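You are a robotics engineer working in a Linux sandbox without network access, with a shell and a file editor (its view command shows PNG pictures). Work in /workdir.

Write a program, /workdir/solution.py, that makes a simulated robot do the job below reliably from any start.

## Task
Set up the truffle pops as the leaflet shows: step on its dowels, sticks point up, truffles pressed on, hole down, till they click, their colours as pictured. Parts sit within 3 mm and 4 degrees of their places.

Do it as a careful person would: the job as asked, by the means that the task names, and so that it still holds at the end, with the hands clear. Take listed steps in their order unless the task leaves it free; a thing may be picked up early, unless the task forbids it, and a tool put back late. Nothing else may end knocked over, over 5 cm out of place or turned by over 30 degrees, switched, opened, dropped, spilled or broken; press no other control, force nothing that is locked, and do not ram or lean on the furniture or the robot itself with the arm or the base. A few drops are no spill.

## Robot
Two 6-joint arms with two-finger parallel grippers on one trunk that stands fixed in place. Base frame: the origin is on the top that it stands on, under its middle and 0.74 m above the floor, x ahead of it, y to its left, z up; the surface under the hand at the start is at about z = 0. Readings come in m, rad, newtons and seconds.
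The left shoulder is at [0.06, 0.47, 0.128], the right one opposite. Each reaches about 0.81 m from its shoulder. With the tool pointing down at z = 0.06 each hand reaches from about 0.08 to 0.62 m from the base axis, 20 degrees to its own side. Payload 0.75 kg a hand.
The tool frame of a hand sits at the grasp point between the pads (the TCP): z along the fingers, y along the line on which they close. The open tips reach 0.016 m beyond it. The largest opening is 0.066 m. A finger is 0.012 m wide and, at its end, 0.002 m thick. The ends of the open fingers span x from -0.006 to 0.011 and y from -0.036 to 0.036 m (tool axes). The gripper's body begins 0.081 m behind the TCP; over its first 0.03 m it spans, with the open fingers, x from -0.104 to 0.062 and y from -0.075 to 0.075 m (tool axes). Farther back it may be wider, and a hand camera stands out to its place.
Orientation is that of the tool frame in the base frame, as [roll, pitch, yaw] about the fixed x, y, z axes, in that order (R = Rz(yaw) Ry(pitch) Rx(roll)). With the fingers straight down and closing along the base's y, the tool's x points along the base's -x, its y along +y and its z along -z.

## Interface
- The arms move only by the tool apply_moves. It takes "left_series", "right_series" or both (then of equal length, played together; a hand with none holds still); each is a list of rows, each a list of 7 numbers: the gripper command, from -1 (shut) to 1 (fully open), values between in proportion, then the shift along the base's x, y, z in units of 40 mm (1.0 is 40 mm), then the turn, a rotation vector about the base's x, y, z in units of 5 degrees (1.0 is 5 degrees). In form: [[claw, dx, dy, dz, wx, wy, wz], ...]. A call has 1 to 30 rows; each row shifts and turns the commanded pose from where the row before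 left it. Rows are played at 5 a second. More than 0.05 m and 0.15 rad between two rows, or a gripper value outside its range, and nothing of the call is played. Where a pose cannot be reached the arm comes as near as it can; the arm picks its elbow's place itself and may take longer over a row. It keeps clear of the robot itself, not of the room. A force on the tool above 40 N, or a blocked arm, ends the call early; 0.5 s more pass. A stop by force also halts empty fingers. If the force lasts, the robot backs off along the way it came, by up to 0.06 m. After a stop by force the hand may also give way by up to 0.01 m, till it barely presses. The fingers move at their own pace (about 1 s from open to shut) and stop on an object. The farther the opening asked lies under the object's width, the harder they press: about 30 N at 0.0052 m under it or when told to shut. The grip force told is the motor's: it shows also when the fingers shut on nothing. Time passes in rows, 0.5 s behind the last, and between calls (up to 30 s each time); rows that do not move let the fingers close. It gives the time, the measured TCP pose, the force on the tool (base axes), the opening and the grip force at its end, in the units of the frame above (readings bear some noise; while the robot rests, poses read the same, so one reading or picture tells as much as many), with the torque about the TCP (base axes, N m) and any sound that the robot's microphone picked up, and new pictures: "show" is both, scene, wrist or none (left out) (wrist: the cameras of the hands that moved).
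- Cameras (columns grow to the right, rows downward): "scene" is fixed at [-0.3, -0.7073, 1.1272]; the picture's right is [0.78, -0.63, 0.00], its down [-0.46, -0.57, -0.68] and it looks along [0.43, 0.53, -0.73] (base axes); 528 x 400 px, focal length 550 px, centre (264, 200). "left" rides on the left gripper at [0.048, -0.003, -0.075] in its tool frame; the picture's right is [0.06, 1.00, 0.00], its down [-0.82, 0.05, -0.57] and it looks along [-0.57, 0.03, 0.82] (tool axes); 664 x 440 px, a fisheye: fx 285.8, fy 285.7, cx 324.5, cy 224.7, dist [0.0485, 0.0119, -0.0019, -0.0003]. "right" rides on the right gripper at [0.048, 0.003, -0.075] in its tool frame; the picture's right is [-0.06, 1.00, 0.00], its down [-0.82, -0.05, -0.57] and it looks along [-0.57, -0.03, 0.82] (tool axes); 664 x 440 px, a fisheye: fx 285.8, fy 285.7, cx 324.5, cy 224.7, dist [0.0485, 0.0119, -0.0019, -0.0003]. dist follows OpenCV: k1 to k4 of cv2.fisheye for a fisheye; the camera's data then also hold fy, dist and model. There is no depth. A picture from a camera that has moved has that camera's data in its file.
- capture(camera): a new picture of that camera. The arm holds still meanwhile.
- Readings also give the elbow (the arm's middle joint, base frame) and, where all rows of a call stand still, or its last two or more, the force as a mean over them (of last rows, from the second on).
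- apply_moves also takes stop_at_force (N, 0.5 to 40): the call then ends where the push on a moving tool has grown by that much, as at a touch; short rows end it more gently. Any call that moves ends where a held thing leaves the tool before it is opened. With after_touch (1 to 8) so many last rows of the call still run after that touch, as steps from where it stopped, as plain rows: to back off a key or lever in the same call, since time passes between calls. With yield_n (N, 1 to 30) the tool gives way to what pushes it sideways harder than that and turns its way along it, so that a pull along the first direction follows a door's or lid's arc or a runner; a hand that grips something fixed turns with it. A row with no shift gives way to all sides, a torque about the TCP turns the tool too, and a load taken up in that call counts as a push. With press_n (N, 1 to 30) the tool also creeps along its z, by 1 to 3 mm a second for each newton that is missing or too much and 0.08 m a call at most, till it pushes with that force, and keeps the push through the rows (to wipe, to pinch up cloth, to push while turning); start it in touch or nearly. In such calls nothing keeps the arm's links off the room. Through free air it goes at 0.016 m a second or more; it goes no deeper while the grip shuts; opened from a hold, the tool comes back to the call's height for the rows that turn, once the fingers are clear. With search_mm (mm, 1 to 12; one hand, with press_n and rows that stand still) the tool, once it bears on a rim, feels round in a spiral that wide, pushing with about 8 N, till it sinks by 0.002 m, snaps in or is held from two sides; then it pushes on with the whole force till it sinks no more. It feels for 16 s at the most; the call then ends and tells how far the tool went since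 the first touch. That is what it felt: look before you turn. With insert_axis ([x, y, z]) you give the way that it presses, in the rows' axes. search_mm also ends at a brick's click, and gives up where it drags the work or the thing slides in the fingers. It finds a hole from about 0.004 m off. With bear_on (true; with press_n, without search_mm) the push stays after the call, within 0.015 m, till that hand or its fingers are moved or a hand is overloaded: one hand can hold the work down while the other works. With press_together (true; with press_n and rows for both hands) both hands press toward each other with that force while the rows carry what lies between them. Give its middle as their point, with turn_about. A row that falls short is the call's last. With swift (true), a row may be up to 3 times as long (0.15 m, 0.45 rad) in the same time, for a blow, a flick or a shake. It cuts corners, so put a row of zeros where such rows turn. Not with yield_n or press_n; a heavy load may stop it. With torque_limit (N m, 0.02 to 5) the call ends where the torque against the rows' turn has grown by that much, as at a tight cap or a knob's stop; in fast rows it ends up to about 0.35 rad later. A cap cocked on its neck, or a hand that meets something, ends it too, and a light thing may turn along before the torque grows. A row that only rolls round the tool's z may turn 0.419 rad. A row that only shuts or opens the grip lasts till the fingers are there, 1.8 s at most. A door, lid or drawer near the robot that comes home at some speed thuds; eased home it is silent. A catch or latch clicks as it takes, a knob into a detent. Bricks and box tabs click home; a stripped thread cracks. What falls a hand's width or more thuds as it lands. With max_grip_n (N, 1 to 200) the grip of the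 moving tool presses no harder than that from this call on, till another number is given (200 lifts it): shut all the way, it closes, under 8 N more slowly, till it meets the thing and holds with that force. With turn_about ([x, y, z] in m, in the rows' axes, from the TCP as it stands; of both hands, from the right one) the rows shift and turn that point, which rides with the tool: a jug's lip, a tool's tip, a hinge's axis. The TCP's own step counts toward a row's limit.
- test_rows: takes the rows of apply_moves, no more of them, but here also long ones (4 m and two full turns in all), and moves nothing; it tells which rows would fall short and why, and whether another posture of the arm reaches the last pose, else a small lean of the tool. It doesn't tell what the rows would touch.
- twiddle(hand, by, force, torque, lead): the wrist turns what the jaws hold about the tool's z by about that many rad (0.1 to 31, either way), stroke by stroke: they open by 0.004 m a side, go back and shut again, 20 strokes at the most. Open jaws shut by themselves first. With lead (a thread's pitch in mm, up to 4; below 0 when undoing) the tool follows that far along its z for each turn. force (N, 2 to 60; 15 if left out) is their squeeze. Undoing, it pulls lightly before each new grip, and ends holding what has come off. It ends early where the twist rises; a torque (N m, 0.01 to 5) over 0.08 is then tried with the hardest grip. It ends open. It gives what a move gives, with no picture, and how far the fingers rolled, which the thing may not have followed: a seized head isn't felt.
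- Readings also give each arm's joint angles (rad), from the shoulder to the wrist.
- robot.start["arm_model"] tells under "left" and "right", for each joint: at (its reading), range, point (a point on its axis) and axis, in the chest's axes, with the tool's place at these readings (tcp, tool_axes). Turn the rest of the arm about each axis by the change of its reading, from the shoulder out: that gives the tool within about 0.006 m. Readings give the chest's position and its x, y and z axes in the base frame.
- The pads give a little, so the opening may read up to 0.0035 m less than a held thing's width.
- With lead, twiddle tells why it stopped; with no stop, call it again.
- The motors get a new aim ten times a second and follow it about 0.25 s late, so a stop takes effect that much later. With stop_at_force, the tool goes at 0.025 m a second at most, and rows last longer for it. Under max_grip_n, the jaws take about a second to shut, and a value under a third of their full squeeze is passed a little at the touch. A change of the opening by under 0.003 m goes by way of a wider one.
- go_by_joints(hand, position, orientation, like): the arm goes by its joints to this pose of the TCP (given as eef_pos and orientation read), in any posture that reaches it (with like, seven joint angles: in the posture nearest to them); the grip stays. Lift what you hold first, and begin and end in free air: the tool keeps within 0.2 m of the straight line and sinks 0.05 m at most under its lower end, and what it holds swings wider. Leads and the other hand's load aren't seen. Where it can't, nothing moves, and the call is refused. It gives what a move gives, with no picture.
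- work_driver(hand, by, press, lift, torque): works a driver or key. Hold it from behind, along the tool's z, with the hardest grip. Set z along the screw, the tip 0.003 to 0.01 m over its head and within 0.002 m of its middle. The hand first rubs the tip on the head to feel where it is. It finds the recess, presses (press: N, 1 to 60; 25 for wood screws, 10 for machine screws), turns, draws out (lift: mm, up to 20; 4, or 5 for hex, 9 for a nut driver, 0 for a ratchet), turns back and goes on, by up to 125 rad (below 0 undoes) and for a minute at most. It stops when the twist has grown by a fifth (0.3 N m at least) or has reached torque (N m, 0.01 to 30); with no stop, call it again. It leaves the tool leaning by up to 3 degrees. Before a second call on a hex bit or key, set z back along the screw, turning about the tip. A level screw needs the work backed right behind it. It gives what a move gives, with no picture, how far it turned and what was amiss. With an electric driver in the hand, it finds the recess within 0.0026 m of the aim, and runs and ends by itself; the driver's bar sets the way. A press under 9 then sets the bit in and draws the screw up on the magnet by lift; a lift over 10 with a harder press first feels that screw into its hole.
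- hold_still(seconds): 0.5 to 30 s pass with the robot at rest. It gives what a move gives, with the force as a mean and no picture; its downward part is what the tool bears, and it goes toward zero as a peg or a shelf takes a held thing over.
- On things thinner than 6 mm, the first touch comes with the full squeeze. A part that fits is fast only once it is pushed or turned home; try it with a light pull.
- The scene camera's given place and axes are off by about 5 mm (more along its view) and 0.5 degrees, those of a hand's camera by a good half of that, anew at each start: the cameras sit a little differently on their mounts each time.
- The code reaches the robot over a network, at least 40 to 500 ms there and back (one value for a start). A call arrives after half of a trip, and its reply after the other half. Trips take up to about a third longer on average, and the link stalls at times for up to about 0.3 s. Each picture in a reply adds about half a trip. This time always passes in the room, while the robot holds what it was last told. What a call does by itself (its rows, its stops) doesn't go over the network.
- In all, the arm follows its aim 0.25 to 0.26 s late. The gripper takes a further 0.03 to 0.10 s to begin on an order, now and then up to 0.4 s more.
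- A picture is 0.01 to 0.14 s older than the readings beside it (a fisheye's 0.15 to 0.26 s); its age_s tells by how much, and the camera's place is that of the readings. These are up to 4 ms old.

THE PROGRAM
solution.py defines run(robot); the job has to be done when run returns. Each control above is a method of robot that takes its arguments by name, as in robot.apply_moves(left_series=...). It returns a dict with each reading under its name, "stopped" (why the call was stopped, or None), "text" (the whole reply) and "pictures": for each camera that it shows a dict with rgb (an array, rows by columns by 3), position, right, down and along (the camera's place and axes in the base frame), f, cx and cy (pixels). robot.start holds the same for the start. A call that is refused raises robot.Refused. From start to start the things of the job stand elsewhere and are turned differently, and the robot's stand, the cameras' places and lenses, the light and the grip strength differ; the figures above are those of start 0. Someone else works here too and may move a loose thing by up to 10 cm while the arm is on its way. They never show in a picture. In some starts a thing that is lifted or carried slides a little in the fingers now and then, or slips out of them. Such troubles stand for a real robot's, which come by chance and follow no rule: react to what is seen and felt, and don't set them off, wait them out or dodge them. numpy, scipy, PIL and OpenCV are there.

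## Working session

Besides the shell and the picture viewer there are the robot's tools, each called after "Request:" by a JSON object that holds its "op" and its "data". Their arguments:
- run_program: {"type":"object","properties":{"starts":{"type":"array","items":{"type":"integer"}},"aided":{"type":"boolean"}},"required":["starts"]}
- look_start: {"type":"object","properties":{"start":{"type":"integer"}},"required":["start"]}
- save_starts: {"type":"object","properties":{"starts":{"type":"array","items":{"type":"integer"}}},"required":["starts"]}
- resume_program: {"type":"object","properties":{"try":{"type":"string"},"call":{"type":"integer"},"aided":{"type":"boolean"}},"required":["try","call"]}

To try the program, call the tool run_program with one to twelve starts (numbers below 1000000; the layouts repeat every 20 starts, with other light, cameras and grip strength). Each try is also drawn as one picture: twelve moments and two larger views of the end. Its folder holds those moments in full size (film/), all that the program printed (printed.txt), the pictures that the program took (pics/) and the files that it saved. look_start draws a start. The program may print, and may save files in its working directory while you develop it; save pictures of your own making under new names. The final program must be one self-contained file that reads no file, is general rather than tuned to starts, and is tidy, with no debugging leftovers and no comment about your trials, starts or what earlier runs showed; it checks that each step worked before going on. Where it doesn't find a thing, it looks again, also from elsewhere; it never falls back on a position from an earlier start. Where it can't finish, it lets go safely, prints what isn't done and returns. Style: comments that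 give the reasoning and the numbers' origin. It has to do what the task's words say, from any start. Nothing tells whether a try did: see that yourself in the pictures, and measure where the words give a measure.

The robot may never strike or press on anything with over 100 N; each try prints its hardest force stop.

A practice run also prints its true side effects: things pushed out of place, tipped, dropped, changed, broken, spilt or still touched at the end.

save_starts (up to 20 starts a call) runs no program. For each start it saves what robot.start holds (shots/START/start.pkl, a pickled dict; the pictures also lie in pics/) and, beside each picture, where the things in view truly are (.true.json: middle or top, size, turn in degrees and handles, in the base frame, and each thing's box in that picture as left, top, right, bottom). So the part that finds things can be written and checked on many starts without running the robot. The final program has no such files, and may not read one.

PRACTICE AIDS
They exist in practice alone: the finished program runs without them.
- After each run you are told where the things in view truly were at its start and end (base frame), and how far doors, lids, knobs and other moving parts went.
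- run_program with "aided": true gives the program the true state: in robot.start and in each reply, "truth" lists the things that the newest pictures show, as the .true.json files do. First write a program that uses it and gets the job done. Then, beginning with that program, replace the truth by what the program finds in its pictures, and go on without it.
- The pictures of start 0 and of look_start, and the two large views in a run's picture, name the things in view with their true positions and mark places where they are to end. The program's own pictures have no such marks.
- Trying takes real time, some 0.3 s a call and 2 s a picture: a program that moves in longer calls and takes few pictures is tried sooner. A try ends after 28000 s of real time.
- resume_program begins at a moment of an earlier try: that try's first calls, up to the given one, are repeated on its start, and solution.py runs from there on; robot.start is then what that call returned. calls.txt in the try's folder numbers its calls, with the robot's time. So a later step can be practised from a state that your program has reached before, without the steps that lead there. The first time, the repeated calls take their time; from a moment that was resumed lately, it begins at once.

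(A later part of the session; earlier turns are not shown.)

```bash
cd /workdir && cat src/40_shapes.py
```

```text
# ---------------------------------------------------------------------------
# The parts. Sizes are those of the kit, measured with the hand cameras. A block's frame lies
# in the middle of its top, x along its length.
# ---------------------------------------------------------------------------

BOARD_Z = 0.014                          # top of the white board on the counter
SIZE = {"stand": np.array([0.220, 0.110, 0.022]),
        "step": np.array([0.220, 0.044, 0.030]),
        "holder": np.array([0.162, 0.0825, 0.030])}
TOP_Z = {"stand": 0.040, "step": 0.044, "holder": 0.044}
COLOUR = {"stand": "blue", "step": "blue", "holder": "wood"}
COLUMNS = (-0.081, -0.027, 0.027, 0.081)  # the stick holes of both rows
DOWELS = (-0.054, 0.054)
ROW_Y = 0.029                            # dowels on the +y side, the lower holes opposite
DOWEL_HEIGHT = 0.014
STEP_SEAT = pose([0, ROW_Y, SIZE["step"][2]])
MOUTH = 0.0008                           # a hole looks dark from under its chamfer on
STICK_LENGTH, STICK_RADIUS, POINT_RADIUS = 0.100, 0.0025, 0.001
DEPTH = {"stand": 0.018, "holder": 0.024}  # of their holes
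TRUFFLE_RADIUS = 0.0163
THROAT_RADIUS = 0.0140                   # its hole looks dark from this near its middle on
# The eight places in the stand's frame, as the leaflet reads: the step's row, then the lower.
PLACES = np.array([[x, ROW_Y, SIZE["step"][2]] for x in COLUMNS] + [[x, -ROW_Y, 0] for x in COLUMNS])
SLOTS = np.array([[x, y, 0] for y in (-0.025, 0.025) for x in (-0.063, -0.021, 0.021, 0.063)])
HOLES = {"stand": PLACES, "holder": SLOTS}
STEP_HOLES = np.array([[x, 0, -MOUTH] for x in COLUMNS + DOWELS])


def step_shape(eye):
    return {"blue": block_outline(block_bounds(SIZE["step"]), eye)}, STEP_HOLES


def sticks_outline(mouths, length, eye):
    return [edge for mouth in mouths for edge in rod_outline(mouth, mouth + UP * length, STICK_RADIUS, eye)]


def stand_shape(step_on, step_above, filled):
    base, step = block_bounds(SIZE["stand"]), block_bounds(SIZE["step"], STEP_SEAT[:3, 3])

    def shape(eye):
        outline = block_outline(base, eye)
        holes = [PLACES[i] - UP * MOUTH for i in range(0 if step_on else 4, 8) if i not in filled]
        if step_on:
            outline = np.concatenate([beside(outline, step, eye), beside(block_outline(step, eye), base, eye)])
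            holes += list(carry(STEP_SEAT, STEP_HOLES[4:]))
        elif step_above:  # the step's own edge would be taken for the one that it hides
            outline = outline[outline[:, :, 1].min(axis=1) < 0]
        # The sticks lean in these loose holes, so only their lowest part counts.
        return {"blue": outline, "wood": np.array(sticks_outline(PLACES[list(filled)], 0.012, eye))}, holes
    return shape


def holder_shape(filled):
    def shape(eye):
        outline = block_outline(block_bounds(SIZE["holder"]), eye)
        return {"wood": np.array([*outline, *sticks_outline(SLOTS[list(filled)], 0.068, eye)])}, []
    return shape


def fingers_shape(opening):
    """Three edges of each finger: its end, its far inner edge and its near outer edge."""
    corners = np.array([[4.8, 0, 16], [-4.8, 0, 16], [-25.2, 5.6, -40], [4.85, 1.55, 16], [12.95, 19.6, -25]])

    def shape(eye):
        fingers = [(corners / 1000 + Y * opening / 2) * [1, side, 1] for side in (-1, 1)]
        edges = [facing(f[[[0, 1], [1, 2], [3, 4]]], eye, f.mean(axis=0)) for f in fingers]
        return {"dark": np.concatenate(edges)}, []
    return shape


def find_block(view, name, taken=None):
    """Where a block of this size and colour best fits the picture, to about a centimetre.

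    The picture is laid out on the plane of the block's top, and a rectangle that wants the
    colour inside and none round it is tried at each place and turn. `taken` is the stand's pose
    when the step, which has the same colour, is sought. Gives the pose, or None.
    """
    cell = 0.005
    x, y = np.meshgrid(np.arange(-0.02, 0.64, cell), np.arange(-0.6, 0.6, cell), indexing="ij")
    points = np.dstack([x, y, np.full_like(x, TOP_Z[name] - 0.008)])
    pixels = view.pixels(points)
    coloured = sample(view.tint(COLOUR[name]), pixels) > (0.13 if COLOUR[name] == "blue" else 0.4)
    # The black robot and the pops may hide it: they have no vote.
    grey = (sample(view.light, pixels) > 0.3 * view.white) & (sample(view.tint("warm"), pixels) < 0.12)
    votes = np.where(coloured, 1.0, -1.0 * grey) * view.shows(pixels)
    if taken is not None:
        on_stand = np.abs(carry(inv(taken), points)[..., :2]) < SIZE["stand"][:2] / 2 + 0.01
        votes[on_stand.all(axis=2)] = -1
    u, v = np.mgrid[-28:29, -28:29] * cell
    best, found = 0.35, None
    for yaw in np.arange(0, 180, 4) * DEG:
        beyond = np.maximum(np.abs(u * np.cos(yaw) + v * np.sin(yaw)) - SIZE[name][0] / 2,
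                            np.abs(v * np.cos(yaw) - u * np.sin(yaw)) - SIZE[name][1] / 2)
        inside, around = 1.0 * (beyond < 0), 1.0 * ((beyond > 0.005) & (beyond < 0.025))
        score = cv2.filter2D(votes, -1, inside) - 0.5 * cv2.filter2D(np.maximum(votes, 0), -1, around)
        score = cv2.GaussianBlur(score, (0, 0), 1) / inside.sum()
        if score.max() > best:
            best, at = score.max(), np.unravel_index(score.argmax(), score.shape)
            found = pose([x[at], y[at], TOP_Z[name]], turn(UP * yaw))
    return found


def stick_match(view, frame, feet, ways, buried=0.0, shaded=False):
    """The contrast, up to 1, at the sides, the point and the foot of sticks that are tried out.

    Feet and directions are given in `frame`, which itself is given in the camera's. Between the
    fingers the point is `shaded`, and shows by its darkness more than by its colour.
    """
    feet, ways = carry(frame, feet), ways @ frame[:3, :3].T
    side = unit(np.cross(ways, feet))
    tips, near = feet + ways * STICK_LENGTH, np.cross(ways, side)
    colour = view.tint("tan")
    at_point = colour - 0.5 * np.log(view.light + 5) if shaded else colour

    def contrast(image, points, outward):
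        step = outward * norm(points, axis=-1, keepdims=True) * 1.3 / view.focal[0]
        inner, outer = (sample(image, view.project(points + k * step)) for k in (-1, 1))
        return np.tanh((inner - outer) / 0.3) * view.shows(view.project(points))

    def flanks(image, lengths):
        radii = np.interp(lengths, [0.092, STICK_LENGTH], [STICK_RADIUS, POINT_RADIUS])[:, None]
        axis = feet[:, None] + ways[:, None] * lengths[:, None]
        return sum(contrast(image, axis + radii * s[:, None], s[:, None]).mean(axis=1) for s in (side, -side)) / 2

    # From above, the point's far rim and the foot's near rim end the outline. The foot may be
    # seen against a black hole, into which a mere share of colour would spread.
    point = np.minimum(contrast(at_point, tips - near * POINT_RADIUS, unit(np.cross(tips, side))),
                       flanks(at_point, np.array([0.095, 0.097, 0.099])))
    foot = contrast(view.shade["tan"] / (0.4 * view.white), feet + near * STICK_RADIUS, unit(np.cross(side, feet)))
    return flanks(colour, np.linspace(buried + 0.005, 0.090, 11)), point, foot


class Stick:
    """A stick's pose fitted near a guess (camera frame; origin at the foot, z to the point).

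    It may have swung about the place `pivot` above its foot. `ranges` are those of grid: the
    lean toward x and y, and the slide along itself. `shift` is one more, along x.
    """

    def __init__(self, view, guess, pivot, ranges, buried=0.0, shaded=False, shift=(0, 0)):
        tried = grid(*ranges, shift)
        ways = unit(np.c_[tried[:, :2], np.ones(len(tried))])
        feet = UP * pivot + ways * (tried[:, 2:3] - pivot) + X * tried[:, 3:]
        sides, point, foot = stick_match(view, guess, feet, ways, buried, shaded)
        oddness = norm(tried / [0.1, 0.1, 0.01, 0.01], axis=1)
        best = np.argmax(sides + 0.4 * point + (0 if buried else 0.4 * foot) - 0.04 * oddness)
        self.pose = guess @ pose(feet[best], turn_between(UP, ways[best]))
        self.sides = sides[best]
        self.point, self.foot = point[best], foot[best]  #DEV


def find_stick(view, known):
    """A fallen stick in a picture, apart from the `known` beads: (rays to its ends, taper) or None.

    It is a thin line of wood, either on another colour or paler than the holder. The taper is
    above 0 where the second end is the narrower.
    """
    cell, eye = 0.001, view.frame[:3, 3]
    corner = np.r_[eye[:2] - 0.3, 0.03]
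    pixels = view.pixels(corner + cell * np.dstack([*np.meshgrid(range(600), range(600)), np.zeros((600, 600))]))
    wood, pale = (cv2.morphologyEx(sample(image, pixels), cv2.MORPH_TOPHAT, cv2.getStructuringElement(cv2.MORPH_ELLIPSE, (13, 13)))
                  for image in (view.tint("wood"), np.log(view.light + 10)))
    ridge = np.maximum(wood / 0.5, pale / 0.3) * (sample(view.tint("tan"), pixels) > 0.15) * view.shows(pixels)
    ridge *= sample(view.light, pixels) > 0.2 * view.white
    others, widths = unit(known[:, :3] - eye), (known[:, 3] + 0.005) / norm(known[:, :3] - eye, axis=1) + DEG
    band = grid((130, 130), (5, 10)).reshape(261, 21, 2)
    best, found = 25, None
    lines = cv2.HoughLinesP(np.uint8(ridge > 0.5), 1, DEG, 35, minLineLength=50, maxLineGap=12)
    for ends in np.reshape([] if lines is None else lines, (-1, 2, 2)).astype(float):
        for _ in range(3):  # onto its middle line, and out to its ends
            way = unit(ends[1] - ends[0])
            cells = ends.mean(axis=0) + band @ [way, [-way[1], way[0]]]
            strip = sample(ridge, cells)
            total = np.cumsum(np.minimum(strip[:, 8:13].max(axis=1), 0.7) - 0.42)
            last = np.argmax(total - np.minimum.accumulate(total))
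            first = np.argmin(total[:last + 1])
            weight = np.minimum(strip[first:last + 2], 1) ** 2 + 1e-9
            aside = np.polyfit(range(len(weight)), weight @ band[0, :, 1] / weight.sum(axis=1), 1, w=weight.sum(axis=1))
            ends = cells[[first, last], 10] + np.outer(np.polyval(aside, [0, last - first]), [-way[1], way[0]])
        rays = unit(corner + cell * np.c_[np.linspace(*ends, 20), np.zeros(20)] - eye)
        unexplained = np.mean(np.all(angle(rays[:, None], others) > widths, axis=1))
        if 55 < last - first < 160 and (total[last] - total[first]) / 0.28 * unexplained > best:
            width = np.sum(strip[first + 1:last + 1], axis=1)
            best = (total[last] - total[first]) / 0.28 * unexplained
            found = rays[[0, -1]], np.log(width[:5].sum() / width[9:18].sum() * width[-18:-9].sum() / width[-5:].sum())
    view.ridge, view.best = ridge, best  #DEV
    return found


def flavour_of(rgb):
    """Name a colour by where its green lies between its red and blue, whatever the light."""
    red, green, blue = rgb
    hue = (red - green) / max(red - blue, 1.0)
    return "almond" if hue < 0.56 else "cocoa" if hue < 1.02 else "raspberry"


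class Ball:
    """A truffle's outline fitted near a guess (camera frame): its middle, cover and flavour."""

    def __init__(self, view, guess, reach):
        rays, inward = view.edges("warm")
        way, radius = unit(guess), np.arcsin(min(0.9, TRUFFLE_RADIUS / norm(guess)))
        near = angle(rays, way) < radius + 2 * reach / view.focal[0]
        rays, inward = rays[near], inward[near]
        self.middle, self.cover, self.support, self.flavour = guess, 0.0, 0, None
        for gate in np.geomspace(reach, 0.8 + 5 * radius, 7) / view.focal[0]:
            toward = unit(way - rays * (rays @ way)[:, None])
            miss = angle(rays, way) - radius
            good = (np.abs(miss) < gate) & (np.sum(toward * inward, axis=1) > 0.85)
            if good.sum() < 10:
                return
            slope = np.c_[toward, -np.ones(len(rays))][good]
            change = np.linalg.solve(slope.T @ slope + np.diag([0.1, 0.1, 0.1, 2.0])
                                     + 1e3 * np.outer(np.r_[way, 0], np.r_[way, 0]), -slope.T @ miss[good])
            way, radius = unit(way + change[:3]), max(radius + change[3], 0.005)
        self.middle = way * TRUFFLE_RADIUS / np.sin(radius)
        self.cover = len(np.unique(np.floor(heading(toward[good].T) / (15 * DEG)))) / 24
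        exact = np.abs(angle(rays, way) - radius) < 1 / view.focal[0]
        self.support = np.sum(exact & (np.sum(toward * inward, axis=1) > 0.98)) / radius
        disc = np.concatenate([circle(12) * share for share in (0.25, 0.5, 0.7)])
        disc = view.project(way) + disc * radius * view.focal
        warm = sample(view.tint("warm"), disc) > 0.15
        if warm.mean() > 0.6:
            self.flavour = flavour_of(np.median(sample(view.soft, disc)[warm], axis=0))

    def hole(self, view):
        """The way that its hole faces, in the camera's frame, or None if it isn't on this side.

        A hole is about half as bright as all of a ring round it. The almond's flecks are
        lighter, and a finger in front of the truffle would darken the ring too.
        """
        red = cv2.GaussianBlur(view.rgb[..., 0], (0, 0), 0.0007 * view.focal[0] / norm(self.middle))
        flat = grid((0.9, 45), (0.9, 45))
        flat = flat[norm(flat, axis=1) < 0.9]
        ways = np.c_[flat, -np.sqrt(1 - np.sum(flat ** 2, axis=1))] @ turn_between(UP, self.middle).T
        across = unit(np.cross(ways, X))

        def ring(radius, opening):
            rim = circle(12) @ np.stack([across, np.cross(ways, across)], axis=1)
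            points = ways[:, None] * np.cos(opening * DEG) + rim * np.sin(opening * DEG)
            return sample(red, view.project(self.middle + radius * points))

        core, around = ring(THROAT_RADIUS, 6).mean(axis=1), ring(0.0148, 24)
        share = (core + 2) / (around.min(axis=1) + 2)
        best = share.argmin()
        self.darkness = share[best]  #DEV
        if share[best] > 0.72:
            return None
        weight = np.maximum(0.6 * core[best] + 0.4 * around[best].min() - core, 0)
        return unit((weight * (angle(ways, ways[best]) < 20 * DEG)) @ ways)


class Skin:
    """The flecks on the near side of a held truffle, which tell how it turns in the fingers."""

    CELLS = 45  # to a radius: about the picture's own grain

    def __init__(self, view, frame):
        self.frame, self.axes = frame.copy(), turn_between(UP, frame[:3, 3])
        flat = grid((1, self.CELLS), (1, self.CELLS)).reshape(2 * self.CELLS + 1, -1, 2)
        self.ways = np.dstack([flat, -np.sqrt(np.maximum(1 - np.sum(flat ** 2, axis=2), 0))])
        pixels = view.project(frame[:3, 3] + TRUFFLE_RADIUS * self.ways @ self.axes.T)
        inside = 1.0 * (norm(flat / [0.75, 0.86], axis=2) < 1)  # clear of the fingers
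        flecks = np.log(sample(view.rgb.sum(axis=2), pixels) + 15) * inside

        def blurred(image, by):
            return cv2.GaussianBlur(image, (0, 0), by) / (cv2.GaussianBlur(inside, (0, 0), by) + 1e-6) * inside

        flecks = blurred(flecks, 1.3)  # without the grain
        for _ in range(2):  # and without the shading
            flecks -= blurred(flecks, 3.6)
        self.flecks = np.tanh(flecks / (4 * np.median(np.abs(flecks[inside > 0]))))

    def axes_in(self, later):
        """The truffle's axes when it shows the later skin, or None if no turn gives that."""
        near = (self.ways[..., 2] < -0.6) & (self.flecks != 0)
        best = np.eye(3)
        for half, count, spacing in ((36, 12, 7), (3, 6, 2)):
            ways, flecks = self.ways[near][::spacing], self.flecks[near][::spacing]
            tried = Rotation.from_rotvec(grid((half, count), (half, count), (half / 2, count // 2)) * DEG).as_matrix() @ best
            cells = np.rint((tried[:, :2] @ ways.T + 1) * self.CELLS).astype(int)
            match = unit(later.flecks[cells[:, 0], cells[:, 1]]) @ unit(flecks)
            best = tried[match.argmax()]
        self.match = match.max()  #DEV
        if match.max() < 0.3:  # unrelated skins come up to this by chance
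            return None
        return later.axes @ best @ self.axes.T @ self.frame[:3, :3]


def find_truffles(view, height=0.027):
    """The truffles lying in a picture, as (middle in the base frame, Ball)."""
    rays, inward = view.edges("warm")
    eye, axes = view.frame[:3, 3], view.frame[:3, :3]
    ways = rays
    for _ in range(2):  # each edge point votes for a middle one radius inward
        distance = (eye[2] - height) / np.maximum(-ways @ axes[2], 0.05)
        ways = unit(rays + inward * (TRUFFLE_RADIUS / distance)[:, None])
    votes = (ways * distance[:, None])[distance < 0.55]
    found = []
    while len(votes):
        tree = KDTree(votes)
        rim = 2 * np.pi * TRUFFLE_RADIUS * view.focal[0] / norm(votes, axis=1)
        share = tree.query_ball_point(votes, 0.005, return_length=True) / rim
        if share.max() < 0.25:
            break
        guess = votes[share.argmax()]
        votes = votes[norm(votes - guess, axis=1) > 0.015]
        ball = Ball(view, guess, 5)
        middle = carry(view.frame, ball.middle)
        # Its size tells its distance: a printed one or a dowel would hang in the air or be buried.
        if ball.flavour and ball.cover > 0.45 and abs(middle[2] - height) < 0.018 + 0.07 * eye[2]:
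            way = unit(middle - eye)
            found.append((eye + way * (height - eye[2]) / way[2], ball))
    return found


def find_rims(view, middle):
    """Points on the tray's rim or the board's edge, from the middle of a truffle that lies near.

    Only sharp edges that run straight for 4 cm count, which shadows don't, and these are carried
    on where the truffle or the fingers hide them.
    """
    eye = view.frame[:3, 3]
    patch = grid((0.035, 28), (0.06, 24), (0, 0)).reshape(57, 49, 3) - UP * 0.005  # at the rim's height
    beyond = patch.copy()  # an edge that seems to pass under the truffle is only seen aslant
    beyond[..., 0] = np.copysign(np.maximum(np.abs(patch[..., 0]), 0.015), patch[..., 0])
    rims = []
    for axes in (turn(UP * yaw) for yaw in np.arange(0, 180, 4) * DEG):
        pixels = view.pixels(middle + patch @ axes)
        seen = angle(middle + patch @ axes - eye, middle - eye) > 1.2 * TRUFFLE_RADIUS / norm(middle - eye)
        seen &= view.clear(pixels)
        slope = np.gradient(np.log(sample(view.light, pixels) + 10), axis=0)
        slope -= ndimage.median_filter(slope, size=(9, 1))  # without the soft shading
        votes, count = (ndimage.uniform_filter1d(image, 17, mode="constant")
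                        for image in (np.clip(slope / 0.03, -1, 1) * seen, 1.0 * seen))
        rims.append(beyond[ndimage.maximum_filter1d((np.abs(votes) > 0.85 * count) & (count > 0.65), 17)] @ axes)
    return np.unique(np.round(np.concatenate(rims) / 0.002), axis=0) * 0.002


def read_leaflet(view):
    """The eight flavours in the panel FROM ABOVE and the panel's middle, or None.

    That panel is the one blue patch that encloses eight coloured discs. It shows the step's
    row on top, so its left to right is the stand's x.
    """
    blue = (view.tint("blue") > 0.09).astype(np.uint8)
    for outline in cv2.findContours(blue, cv2.RETR_EXTERNAL, cv2.CHAIN_APPROX_SIMPLE)[0]:
        hull = cv2.convexHull(outline)
        area = cv2.contourArea(hull)
        if area < 600:
            continue
        panel = cv2.fillConvexPoly(np.zeros_like(blue), hull, 1)
        _, labels, boxes, middles = cv2.connectedComponentsWithStats(panel * (view.tint("warm") > 0.1))
        discs = np.array([i for i in range(1, len(boxes)) if boxes[i, cv2.CC_STAT_AREA] > area / 120])
        if len(discs) != 8:
            continue
        rays = view.rays(middles[discs]) @ view.frame[:3, :3].T
        left, high = rays[:, 1] / rays[:, 0], rays[:, 2] / rays[:, 0]
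        order = np.concatenate([row[np.argsort(-left[row])] for row in np.argsort(-high).reshape(2, 4)])
        seen = np.c_[left, high][order]
        mapping = cv2.findHomography(seen, PLACES[:, :2].copy())[0]
        if mapping is None or np.abs(cv2.perspectiveTransform(seen[None], mapping) - PLACES[:, :2]).max() > 0.004:
            continue
        core = circle(8) * np.sqrt(area) * 0.03
        ahead = 0.067 / (seen[::4, 0] - seen[3::4, 0]).mean()  # a printed row is 67 mm long
        return ([flavour_of(sample(view.soft, middles[i] + core).mean(axis=0)) for i in discs[order]],
                view.frame[:3, 3] + ahead * np.r_[1, seen.mean(axis=0)])
    return None
```

```bash
cd /workdir && sed -n 1,300p src/90_job.py
```

```text
# ---------------------------------------------------------------------------
# The job, in the leaflet's order
# ---------------------------------------------------------------------------

# So many steps may pass without a part being fitted. A truffle that lies hole up takes ten: it
# is turned in three goes, passed to the other hand and pressed on.
PATIENCE = 24
MEETING = np.array([0.32, 0.05, 0.26])  # where the left hand shows things to the right: above the pops
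PINCH = UP * 0.0135  # where a lying stick crosses the fingers, whose tips rest beside it


def best_of(plans, failure):
    """The plan with the highest merit, without that first item."""
    best = max(plans, key=lambda plan: plan[0], default=NO_WAY)
    if best[0] == -np.inf:
        raise Setback(failure)
    say('   merit', mm(best[0]))  #DEV
    return best[1:]


class Job(Handling):
    def __init__(self, robot):
        super().__init__(robot)
        self.surveyed = self.checked = False
        self.upset = self.stray = False  # after a setback; after a truffle has fallen

    @staticmethod
    def due(done):
        """The places that come next: the step's row is finished before the lower one."""
        missing = [place for place in range(len(PLACES)) if place not in done]
        return [place for place in missing if place // 4 == missing[0] // 4]

    # -- the step -------------------------------------------------------------

    def turn_for_step(self, arm, hold):
        return self.best_turn(arm, self.blocks["stand"] @ STEP_SEAT, hold, Load.OPENING["step"],
                              self.obstacles(but=["step"]), (0, np.pi))

    def plan_step(self):
        """A grip near the middle, and deep if there is room beside the step.

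        At the least depth a fingertip is thin enough for any gap between step and stand.
        """
        plans = []
        for higher, ignored in ((0, []), (0.007, []), (0.015, ["stand"])):
            obstacles = self.obstacles(but=["step", *ignored])
            for arm, lean, aside in itertools.product(self.arms, (10, 0, 20, 30, 40, -15), np.linspace(-0.036, 0.036, 7)):
                hold = Load.hold("step", lean) @ pose([aside, 0, -higher])
                merit, spin = self.best_turn(arm, self.blocks["step"], hold, Load.OPENING["step"], obstacles, (0, np.pi))
                merit += self.turn_for_step(arm, hold)[0] - 0.3 * abs(aside) - 120 * higher ** 2
                plans.append((merit, arm, spin, hold))
        return best_of(plans, "no hand can bring the step to the stand")

    def fit_step(self):
        arm = self.carrier("step")
        if arm is None:
            arm, spin, hold = self.plan_step()

            def follow():
                self.watch(arm, "step")
                self.belief.touched("step", 0.5)
                return self.blocks["step"]

            self.pick(arm, "step", self.blocks["step"], spin @ inv(hold), follow)
            del self.blocks["step"]
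            self.lift(arm, 0.01)
        spin, = best_of([self.turn_for_step(arm, arm.load.frame)], "the dowels are out of reach")

        def seat():
            return self.blocks["stand"] @ STEP_SEAT @ spin

        self.hover(arm, seat, 0.07)
        arm.go(raised(seat(), DOWEL_HEIGHT + 0.02) @ inv(arm.load.frame), pace=0.012)
        if not self.push_home(arm, seat, DOWEL_HEIGHT, 0.003):
            raise Setback("the step doesn't go right down")
        self.let_go(arm)
        self.step_on = True
        self.belief.touched("stand", 2)
        self.watch(arm, "stand")

    # -- the sticks -----------------------------------------------------------

    def turn_for_stick(self, arm, hole, hold):
        return self.best_turn(arm, self.socket(*hole), hold, Load.OPENING["stick"],
                              self.obstacles(but=[hole]), toll=self.poor_view(arm, hole[0]))

    def plan_stick(self):
        """Which hand takes which stick, and for which place; those far from the holder first.

        Where no hand reaches both the holder and a place, a stick is moved on to it from
        another hole of its row. A straight arm or a steep lean, which aim less well, come last.
        """
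        holder = self.blocks["holder"][:3, 3]
        feeder = min(self.arms, key=lambda arm: norm(holder - arm.chain.shoulder))

        def far(place):
            return norm(self.pop(place)[:3, 3] - feeder.chain.shoulder)

        places = sorted(self.due(self.filled["stand"]), key=far, reverse=True)
        slots = [("holder", slot) for slot in sorted(self.filled["holder"])]
        rounds = ((5, 15, 25, 35), 0.003), ((-8, 5, 15, 25, 35, 43, 50), -np.inf)
        for (leans, least), place, moving_on in itertools.product(rounds, places, (False, True)):
            sources = slots
            if moving_on:
                sources = [("stand", p) for p in self.filled["stand"] if p // 4 == place // 4 and far(p) < far(place)]
            plans = []
            for arm, lean in itertools.product(self.arms, leans):
                hold = Load.hold("stick", lean)
                planting = self.turn_for_stick(arm, ("stand", place), hold)[0]
                for source in sources[:2] + sources[2:][-2:] if planting > least else ():
                    merit, spin = self.turn_for_stick(arm, source, hold)
                    if merit > least - 0.008:  # taking needs less precision
                        plans.append((merit + planting, arm, source, spin @ inv(hold), place))
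            if plans:
                return best_of(plans, "")
        raise Setback("no stick can be brought to the stand")

    def take_stick(self):
        arm, (name, index), way, place = self.plan_stick()
        say('STICK', arm.hand, name, index, '->', place, 'lean', round(angle(way[:3, 2], -UP) / DEG))  #DEV

        def follow():
            self.watch(arm, name)
            say('     socket', tr('stick', carry(self.socket(name, index), UP * .05)))  #DEV
            return self.socket(name, index)

        try:
            self.pick(arm, "stick", self.socket(name, index), way, follow)
        finally:
            if arm.opening < Load.WIDTH["stick"][1]:  # it is taken, or it wasn't there
                self.filled[name].discard(index)
        # The fingers have drawn it into the plane between them; its point shows how it leans there.
        foot, along = arm.load.frame[:3, 3] * [1, 0, 1], arm.load.frame[:3, 2] * [1, 0, 1]
        guess = inv(arm.mount) @ pose(foot, axes_along(unit(along)))
        ranges = (0.05, 20), (0.012, 3), (0, 0)
        arm.load.frame = arm.mount @ Stick(arm.view, guess, DEPTH[name] / 2, ranges, DEPTH[name], shaded=True).pose
        say('   leans', (turn_of((inv(arm.mount @ guess) @ arm.load.frame)[:3, :3]) / DEG).round(1), tl(arm))  #DEV
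        self.lift(arm, DEPTH[name] + 0.004)
        self.belief.touched(name)
        return arm, [place]

    def take_fallen(self):
        """Pinch a fallen stick crosswise with the very fingertips, and swing it into line."""
        def rolled(tool):  # one fingertip would stay too high
            return np.inf if abs(tool[2, 1]) > 0.45 else 0.08 * tool[2, 1] ** 2

        frame, self.fallen, plans = self.fallen, None, []
        for arm in self.arms:
            planting, goal = max((self.turn_for_stick(arm, ("stand", place), Load.hold("stick", lean))[0], lean)
                                 for place in self.due(self.filled["stand"]) for lean in (15, 25, 35))
            for lean, height in itertools.product((90, 79, 101, -90, -79, -101), (0.069, 0.064)):
                hold = pose(PINCH) @ inv(pose(UP * height, tool_axes(0, lean * DEG)))
                merit, spin = self.best_turn(arm, frame, hold, Load.OPENING["stick"], self.obstacles(),
                                             np.arange(0, 360, 12) * DEG, rolled)
                plans.append((merit + planting + 0.1 * height + 0.002 * np.sign(lean), arm, spin, hold, goal))
        arm, spin, hold, goal = best_of(plans, "no hand can take the fallen stick")
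        tool = frame @ spin @ inv(hold)
        say('FALLEN', arm.hand, mm(tool[:3, 3]), tool[2, :3], hold[:3, 2], goal)  #DEV
        self.park(self.other(arm))
        arm.set_grip(Load.OPENING["stick"])
        self.travel(arm, raised(tool, 0.04))
        for trust in (0.85, 0.5):
            arm.come_down(raised(tool, 0.008), trust)
        arm.sink(0.012)  # its height is known to 3 mm, so the tips go on till they rest beside it
        say('   down', mm(arm.tool[:3, 3] - tool[:3, 3]), arm.force)  #DEV
        arm.set_grip(Load.SQUEEZE["stick"], look=True)
        say('   pinched', arm.opening, arm.force)  #DEV
        if not Load("stick", hold).fills(arm.opening):
            raise Setback(f"the {arm.hand} hand missed the fallen stick")
        arm.load = Load("stick", hold)
        self.lift(arm, 0.02)
        self.swing_stick(arm, goal * DEG)

    def swing_stick(self, arm, goal):
        """The other hand's shut fingers push the foot round till the stick leans by `goal`."""
        other, side, load = self.other(arm), arm.side, arm.load
        lean = np.arctan2(-load.frame[0, 2], -load.frame[2, 2])
        self.park(other)
        other.set_grip(0.002)
        self.travel(arm, pose(MEETING * [1, side, 1], turn(-X * side * 45 * DEG) @ tool_axes(0, 0)))
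        # They bear on it 50 mm from the pinch, 10 mm from their tips, where they are 14 mm thick.
        axes, bearing = tool_axes(side * 90 * DEG, 55 * DEG), np.array([np.sign(lean) * 0.0095, 0, 0.05])
        arc = [pose(carry(arm.tool, PINCH + turn(Y * by) @ bearing), axes) @ pose(-UP * 0.006)
               for by in np.linspace(lean + np.sign(lean) * 12 * DEG, goal, 12)]
        back = pose(-UP * 0.06)
        self.travel(other, arc[0] @ back @ back)
        other.go(arc[0] @ back, arc[0], pace=0.012)
        other.go(*arc[1:], pace=0.004)
        other.go(arc[-3], arc[-3] @ back @ back, pace=0.012)
        other.set_grip(WIDEST, look=True)
        arm.look()
        # The other hand's camera tells from the side how it leans, its own then where it lies.
        load.frame = pose(PINCH, turn(Y * (goal - lean))) @ pose(-PINCH) @ load.frame
        say('   swung', tl(arm))  #DEV
        for eye, swing, slide, shift in ((other, (0.24, 24), (0.012, 8), (0.009, 9)), (arm, (0, 0), (0.003, 3), (0.004, 16))):
            seen = inv(eye.camera) @ arm.tool
            note('swung', eye.view, T0=seen @ load.frame, seen=seen)  #DEV
            load.frame = inv(seen) @ Stick(eye.view, seen @ load.frame, 0.04, (swing, (0, 0), slide), 0, eye is arm, shift).pose
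            say('   swung', tl(arm), round(angle((arm.tool @ load.frame)[:3, 2], UP) / DEG, 1))  #DEV
        self.check_load(arm)
        say('   swung', tl(arm), round(angle((arm.tool @ load.frame)[:3, 2], UP) / DEG, 1))  #DEV

    def plant_stick(self):
        if self.fallen is not None:
            self.take_fallen()
        arm, places = self.carrier("stick"), self.due(self.filled["stand"])
        if arm is None:
            arm, places = self.take_stick()
        spin, place = best_of([(*self.turn_for_stick(arm, ("stand", place), arm.load.frame), place) for place in places],
                              "the stick can't be brought to a hole")

        def seat():
            return self.socket("stand", place) @ spin

        self.hover(arm, seat, DEPTH["stand"] + 0.05)
        arm.go(raised(seat(), DEPTH["stand"] + 0.015) @ inv(arm.load.frame), pace=0.012)
        # Seen from its end, a stick's height errs by up to 6 mm. Once in its hole it drops the rest
        # of the way itself; if it were drawn out cocked, it would lift the step.
        self.push_home(arm, seat, DEPTH["stand"], 0.006)
        self.filled["stand"].add(place)
        self.let_go(arm)
        self.belief.touched("stand")
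        self.watch(arm, "stand")
        self.point_of(arm, place)

    def point_of(self, arm, place):
        """How far the point of a stick, which leans in its loose hole, is off its place."""
        socket = inv(arm.view.frame) @ self.socket("stand", place)
        stick = Stick(arm.view, socket, DEPTH["stand"] / 2, ((0.07, 20), (0.07, 20), (0, 0)), DEPTH["stand"])
        offset = carry(inv(socket) @ stick.pose, UP * STICK_LENGTH) - UP * STICK_LENGTH
        say('   point', place, mm(offset), round(stick.sides, 2), round(stick.point, 2), tr('stick', carry(arm.view.frame @ stick.pose, UP * .05))); note('point', arm.view, T=stick.pose, T0=socket)  #DEV
        if stick.sides < 0.12:
            if np.any(angle(arm.view.holes(), carry(socket, UP * DEPTH["stand"])) < DEG):  # the hole is empty
                self.filled["stand"].discard(place)
            raise Setback(f"no stick is seen upright at place {place + 1}")
        return offset

    # -- the truffles ---------------------------------------------------------

    def turn_for_pop(self, arm, place, hold):
        """The hand may lean so far only as its camera still sees the point from the side."""
        hole = -hold[:3, 2]
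        if angle(hole, UP) > 34 * DEG or hole[0] < -0.1:
            return NO_WAY
        return self.best_turn(arm, self.pop(place), hold, Load.OPENING["truffle"],
                              self.obstacles(but=[("stand", place)]), toll=self.poor_view(arm, "stand"))

    def handiness(self, arm, place):
        """The merit that this arm has at a place with a well-gripped truffle."""
        return max(self.turn_for_pop(arm, place, Load.hold("truffle", lean))[0] for lean in (12, 28))

    @staticmethod
    def downward(hole, share=1.0):
        """The tool direction nearest to a held truffle's hole that can face the board."""
        lean = share * np.clip(np.arctan2(hole[0], hole[2]), -36 * DEG, 46 * DEG)
        return unit(np.array([np.sin(lean), share * np.clip(hole[1], -0.2, 0.2), np.cos(lean)]))

    def plan_truffle(self, truffle, place, rims):
        """The grip that brings a truffle on its stick at once, or else rights it furthest."""
        def on_rims(tool):  # fingers that shut across the rim would drag the tray along
            along, across = np.abs(np.array([tool[:3, 1], np.cross(tool[:3, 1], UP)]) @ rims.T)
            return 0.005 * np.sqrt(np.sum((0.013 < along) & (along < 0.033) & (across < 0.012)))

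        obstacles, groups = self.obstacles(but=[truffle]), [ALL_ROUND]
        if 30 * DEG < angle(truffle.hole, -UP) < 160 * DEG:  # then each turn leads to another hold
            groups = heading(truffle.hole) + ALL_ROUND[:, None]
        plans = []
        for arm, lean, turns in itertools.product(self.arms, (-36, -25, -10, 5, 12, 20, 28, 38, 46), groups):
            hold = Load.hold("truffle", lean)
            merit, spin = self.best_turn(arm, pose(truffle.middle), hold, Load.OPENING["truffle"], obstacles, turns, on_rims)
            if spin is not None:
                way = spin @ inv(hold)
                hole = way[:3, :3].T @ truffle.hole
                onward = self.turn_for_pop(arm, place, pose(hold[:3, 3], axes_along(-hole)))[0]
                plans.append((merit + max(onward, -0.02 - 0.03 * angle(hole, self.downward(hole))), arm, way))
        return best_of(plans, f"no hand can take the {truffle.flavour} truffle")

    def find_truffle(self, place):
        """A loose truffle of the place's flavour, looked for all over the bench if none is known."""
        def fitting():
            return [truffle for truffle in self.truffles if truffle.flavour == self.flavours[place]]

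        if not fitting() and not self.search(fitting):
            raise Setback(f"no {self.flavours[place]} truffle is to be seen")
        return min(fitting(), key=lambda truffle: (truffle.misses, -truffle.middle[1]))

    def forget(self, truffle):
        self.truffles = [other for other in self.truffles if other is not truffle]

    def take_truffle(self, place):
        truffle = self.find_truffle(place)
        truffle.misses += 1
        arm = self.free_arm(truffle.middle)
        self.peer(arm, truffle.middle, 0.18)
        self.note_truffles(arm.view)

        def follow():
            ball = Ball(arm.view, carry(inv(arm.view.frame), truffle.middle), 25)
```

```bash
cd /workdir && sed -n 300,600p src/90_job.py
```

```text
            ball = Ball(arm.view, carry(inv(arm.view.frame), truffle.middle), 25)
            if ball.cover < 0.3 or ball.flavour != truffle.flavour:
                self.forget(truffle)
                raise Setback(f"the {truffle.flavour} truffle isn't where it was")
            truffle.middle, hole = carry(arm.view.frame, ball.middle), ball.hole(arm.view)
            if hole is not None:
                truffle.hole = arm.view.frame[:3, :3] @ hole
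            say('     ball', mm(truffle.middle), round(norm(ball.middle), 3), round(ball.cover, 2), 'dark', round(ball.darkness, 2), 'tilt', round(angle(truffle.hole, -UP) / DEG), tr('truffle', truffle.middle))  #DEV
            return pose(truffle.middle)

        follow()
        note('rims', arm.view, middle=truffle.middle, rims=find_rims(arm.view, truffle.middle))  #DEV
        arm, way = self.plan_truffle(truffle, place, find_rims(arm.view, truffle.middle))
        say('TRUFFLE', arm.hand, truffle.flavour, '->', place, 'lean', round(np.arctan2(-way[2, 0], -way[2, 2]) / DEG))  #DEV
        self.pick(arm, "truffle", pose(truffle.middle), way, follow)
        self.forget(truffle)
        arm.load.frame[:3, :3] = axes_along(arm.tool[:3, :3].T @ -truffle.hole)
        arm.load.flavour = truffle.flavour
        lay = arm.tool @ arm.load.frame
        self.lift(arm, 0.01)
        if arm.load.frame[2, 3] > 0.010:  # it has slid to the fingertips: better grip it anew
            self.set_down(arm, lay)

    def find_hole(self, arm):
        """Show the held truffle to the other hand's camera: its underside, then its flanks.

        The hands meet midway between the shoulders, above the finished pops. If the hole
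        doesn't show, a finger covers it. Gives whether it was seen.
        """
        other, side, load = self.other(arm), arm.side, arm.load
        meeting, axes = MEETING * [1, side, 1], tool_axes(side * 90 * DEG, 55 * DEG)
        outlook = pose(meeting + [0, -0.165 * side, -0.035] - axes @ other.mount[:3, 3], axes)
        self.park(other)
        other.set_grip(WIDEST)
        for lean, spin in ((70, 0), (25, 0), (25, 180)):
            shown = pose(meeting, tool_axes(-side * 85 * DEG, lean * DEG)) @ spun(spin * DEG)
            if lean == 70:
                self.travel(arm, shown)
                self.travel(other, outlook, look=True)
            else:
                arm.go(*arm.chain.swing(arm.tool, shown)[1:])
                other.look()
            arm.look()
            self.check_load(arm)
            for eye in (other, arm):
                ball = Ball(eye.view, (inv(eye.camera) @ arm.tool @ load.frame)[:3, 3], 30)
                hole = ball.hole(eye.view) if ball.cover > 0.4 else None
                say('   hole', eye.hand, spin, round(ball.cover, 2), getattr(ball, 'darkness', None), tl(arm)); note('hole', eye.view, middle=(arm.tool @ load.frame)[:3, 3])  #DEV
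                if hole is not None:
                    hole = (inv(arm.tool) @ eye.camera)[:3, :3] @ hole
                    say('   hole off', (turn_of(turn_between(-load.frame[:3, 2], hole)) / DEG).round(1), 'tilt', round(angle(arm.tool[:3, :3] @ hole, -UP) / DEG))  #DEV
                    hole = spoil(hole)  #DEV
                    load.frame[:3, :3] = axes_along(-hole)
                    load.skin = Skin(arm.view, inv(arm.mount) @ load.frame)
                    return True
        load.frame[:3, :3] = axes_along(Y * np.copysign(1, load.frame[1, 2]))
        return False

    def plan_rest(self, arm, place):
        """A flat free spot for a held truffle, handy for the arm that is to take it from there."""
        hole, obstacles = -arm.load.frame[:3, 2], self.obstacles()
        taker = arm
        if place is not None and angle(hole, self.downward(hole)) < 20 * DEG:
            taker = max(self.arms, key=lambda arm: self.handiness(arm, place))
        spots = SPOTS[self.flat] + UP * 0.015
        room = KDTree(obstacles[:, :2]).query(spots[:, :2])[0]
        awkward = np.abs(norm(spots - taker.chain.shoulder, axis=1) - 0.4) + 0.3 * np.abs(spots[:, 1])
        order = [i for i in np.argsort(awkward - 3 * np.minimum(room, 0.09)) if room[i] > 0.045]
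        for share, spot in itertools.product((1.0, 0.7, 0.3), spots[order]):
            hold = pose(arm.load.frame[:3, 3], axes_along(-self.downward(hole, share)))
            merit, spin = self.best_turn(arm, pose(spot), hold, Load.OPENING["truffle"], obstacles)
            if merit > 0:
                return pose(spot) @ spin @ inv(hold) @ arm.load.frame
        raise Setback("there is no room to lay the truffle down")

    def lay_down(self, arm, place=None):
        """Lay a held truffle down with its hole as low as can be, to be gripped anew."""
        rest, load = self.plan_rest(arm, place), arm.load
        say('LAY', mm(rest[:3, 3]), 'tilt', round(angle(rest[:3, 2], UP) / DEG))  #DEV
        self.park(self.other(arm))
        self.travel(arm, raised(rest, 0.05) @ inv(load.frame), look=True)
        self.check_load(arm)
        self.set_down(arm, rest)

    def set_down(self, arm, rest):
        """Lower a truffle till it sinks no more, be it on tray, board or counter, and let go."""
        load = arm.load
        arm.go(raised(rest, 0.018) @ inv(load.frame), pace=0.012)
        arm.sink(0.008, look=False)
        for _ in range(10):
            before = arm.reading[2, 3]
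            arm.sink(0.004, look=False)
            if before - arm.reading[2, 3] < 0.0015 and (arm.tool @ load.frame)[2, 3] < rest[2, 3] + 0.008:
                break
        lying = arm.tool @ load.frame
        say('   laid', mm(lying[:3, 3]), arm.force, tl(arm))  #DEV
        hole = -UP if angle(lying[:3, 2], UP) < 22 * DEG else -lying[:3, 2]  # it tips onto the hole's rim
        self.truffles.append(Truffle(lying[:3, 3], load.flavour, hole))
        self.truffles[-1].misses = -1  # it is the one to go on with
        self.let_go(arm)
        say('   lies', tr('truffle', lying[:3, 3]))  #DEV

    def press(self, arm, place, spin):
        """Set the held truffle on the point of a stick and press it till it clicks."""
        def seat(offset=(0, 0, 0)):
            return self.pop(place) @ pose(offset) @ spin

        load, facing = arm.load, arm.load.frame[:3, 2]
        self.hover(arm, seat, 0.06)
        point, clicks = self.point_of(arm, place), arm.clicks
        if load.skin is None or angle(facing, load.frame[:3, 2]) > 4 * DEG:
            return  # it has turned on the way, so the hand needs a new plan
        arm.go(raised(seat(point), 0.03) @ inv(load.frame), pace=0.012)
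        height = self.thread(arm, lambda: seat(point), TRUFFLE_RADIUS)
        # It clicks under a light push once it is square on the stick. If it isn't, the fingers
        # let it find its own way there and then take hold again.
        for newtons in (1.5, 3, 4, 7):
            if angle((arm.tool @ load.frame)[:3, 2], UP) > 10 * DEG or newtons > 2:
                self.loosen(arm)
                height = self.height_over(arm, seat, 0)
            if arm.clicks == clicks:
                arm.sink(max(height, 0), newtons)
                height = self.height_over(arm, seat, 0)
            if arm.clicks > clicks:
                break
            if height < -0.004 or newtons == 7:  # beside the stick, or stuck on it
                raise Setback("the truffle doesn't click")
        self.topped.add(place)
        self.let_go(arm)
        self.belief.touched("stand")
        self.watch(arm, "stand")
        say('   POP', place, tr('truffle', self.pop(place)[:3, 3]))  #DEV

    @staticmethod
    def loosen(arm):
        """Open the fingers for a moment round a truffle that is on its stick."""
        arm.ease()
        arm.set_grip(arm.opening + 0.008)
        say('   LOOSE')  #DEV
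        arm.set_grip(Load.SQUEEZE["truffle"], look=True)
        arm.load.frame[:3, :3], arm.load.skin = axes_along(arm.tool[2, :3]), None

    def top_stick(self):
        place = max(self.due(self.topped), key=lambda place: self.pop(place)[1, 3])
        arm = self.carrier("truffle")
        if arm is None:
            self.take_truffle(place)
            return
        merit, spin = self.turn_for_pop(arm, place, arm.load.frame) if arm.load.skin or self.find_hole(arm) else NO_WAY
        awkward = merit < 0 and merit <= self.handiness(self.other(arm), place) - 0.008
        if awkward or arm.load.flavour != self.flavours[place]:
            self.lay_down(arm, place)
        else:
            self.press(arm, place, spin)

    # -- from start to end ------------------------------------------------------

    def inspect(self):
        """Look at every pop once more; a place that has no truffle after all is done again."""
        def stands(view, place):
            ball = Ball(view, carry(inv(view.frame), self.pop(place)[:3, 3]), 20)
            # The holes' play lets a pop lean by 4 mm, and its size tells its height to about 5.
            near = norm(carry(view.frame, ball.middle) - self.pop(place)[:3, 3]) < 0.014
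            say('     stands', place, round(ball.cover, 2), ball.flavour, mm(carry(view.frame, ball.middle) - self.pop(place)[:3, 3]))  #DEV
            return ball.cover > 0.3 and ball.flavour == self.flavours[place] and near

        unseen = set(self.topped)
        for swing, place in itertools.product((0, 50), (5, 2, 0, 7, 1, 6, 3, 4)):
            if place in unseen:
                arm = self.free_arm(self.pop(place)[:3, 3])
                self.peer(arm, self.pop(place)[:3, 3], 0.16, swing=swing)
                self.watch(arm, "stand")
                unseen = {other for other in unseen if not stands(arm.view, other)}
        self.topped -= unseen
        self.checked = not unseen

    def draw_back(self, arm):
        """Raise a hand clear of the work, from wherever a setback has left it."""
        arm.ease()
        if arm.load and not arm.load.fills(arm.opening):
            print(f"The {arm.load.kind} has slipped out of the {arm.hand} hand.")
            self.stray |= arm.load.kind == "truffle"
            arm.load = None
        if arm.load is None and arm.asked in Load.SQUEEZE.values():
            arm.set_grip(arm.opening + 0.014)
        if arm.tool[2, 3] < 0.19:
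            arm.go(raised(arm.tool, 0.03), pace=0.005, free=False)
            arm.go(self.lifted(arm, arm.tool, 0.21), pace=0.02)

    def recover(self):
        """After a setback: get the hands clear and look afresh at what is still needed."""
        for arm in self.arms:
            self.draw_back(arm)
        if self.surveyed:
            self.locate("stand")
            if not self.step_on and not self.carrier("step"):
                self.locate("step")
            elif self.filled["holder"]:
                self.locate("holder")
        if sum(map(len, self.filled.values())) < len(PLACES) and not self.carrier("stick"):
            self.locate_stick()
        if self.stray:
            self.search(lambda: len(self.truffles) + len(self.topped) >= len(PLACES))
        self.upset = self.stray = False

    def advance(self):
        if self.upset:
            self.recover()
        elif not self.surveyed:
            self.survey()
            self.surveyed = True
            say('SURVEY', self.flavours, self.panel, len(self.truffles), self.flat.sum(), tr('stand', self.blocks['stand'][:3, 3]))  #DEV
        elif not self.step_on:
            self.fit_step()
        elif self.due(self.filled["stand"]) and self.carrier("truffle"):
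            self.lay_down(self.carrier("truffle"))
        elif self.due(self.filled["stand"]):
            self.plant_stick()
        elif self.due(self.topped):
            self.top_stick()
        else:
            self.inspect()

    def undone(self):
        """What is still to do, in words."""
        words = [] if self.step_on else ["the step isn't on its dowels"]
        for part, done in (("stick", self.filled["stand"]), ("truffle", self.topped)):
            words += [f"place {place + 1} has no {part}" for place in range(len(PLACES)) if place not in done]
        return words + ([] if self.checked else ["the pops aren't checked"])

    def put_away(self, arm):
        """Lay down what can't be fitted: a stick goes back into the holder."""
        if arm.load.kind == "truffle":
            self.lay_down(arm)
            return
        if arm.load.kind == "stick":
            rests = [self.socket("holder", slot) for slot in set(range(len(SLOTS))) - self.filled["holder"]]
        else:
            room = KDTree(self.obstacles()[:, :2]).query(SPOTS[:, :2])[0] * self.flat
            rests = [pose(SPOTS[i] + UP * SIZE["step"][2]) for i in np.argsort(-room)[:3]]
        spin, rest = best_of([(*self.best_turn(arm, rest, arm.load.frame, arm.opening, self.obstacles()), rest)
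                              for rest in rests], f"there is nowhere to put the {arm.load.kind}")
        tool = rest @ spin @ inv(arm.load.frame)
        self.travel(arm, raised(tool, 0.04), look=True)
        if arm.load.kind == "stick":
            self.watch(arm, "holder")
        arm.come_down(raised(tool, 0.03), trust=0.8)
        arm.come_down(raised(tool, 0.03), trust=0.5)
        arm.sink(0.03)
        self.let_go(arm)

    def finish(self):
        """Leave both hands empty, open and clear of the work."""
        for arm in sorted(self.arms, key=lambda arm: arm.tool[2, 3]):
            self.draw_back(arm)
        for arm in self.arms:
            if arm.load:
                self.put_away(arm)
            self.park(arm)


def run(robot):
    robot = begin(robot)  #DEV
    job = Job(robot)
    job = resumed(job)  #DEV
    least, idle = len(job.undone()), 0
    while job.undone() and idle < PATIENCE:
        if ckpt(job): break  #DEV
        try:
            job.advance()
        except Setback as setback:
            print(f"Setback: {setback}.")
            say('SETBACK', setback)  #DEV
            job.upset = True
        least, idle = (len(job.undone()), 0) if len(job.undone()) < least else (least, idle + 1)
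    for _ in range(3):
        try:
            job.finish()
            break
        except Setback as setback:
            print(f"Setback: {setback}.")
    print("Not done: " + "; ".join(job.undone()) + "." if job.undone() else "The truffle pops are set up.")
    say('END', job.checked, job.filled, job.topped, 'cpu', time.process_time())  #DEV
```

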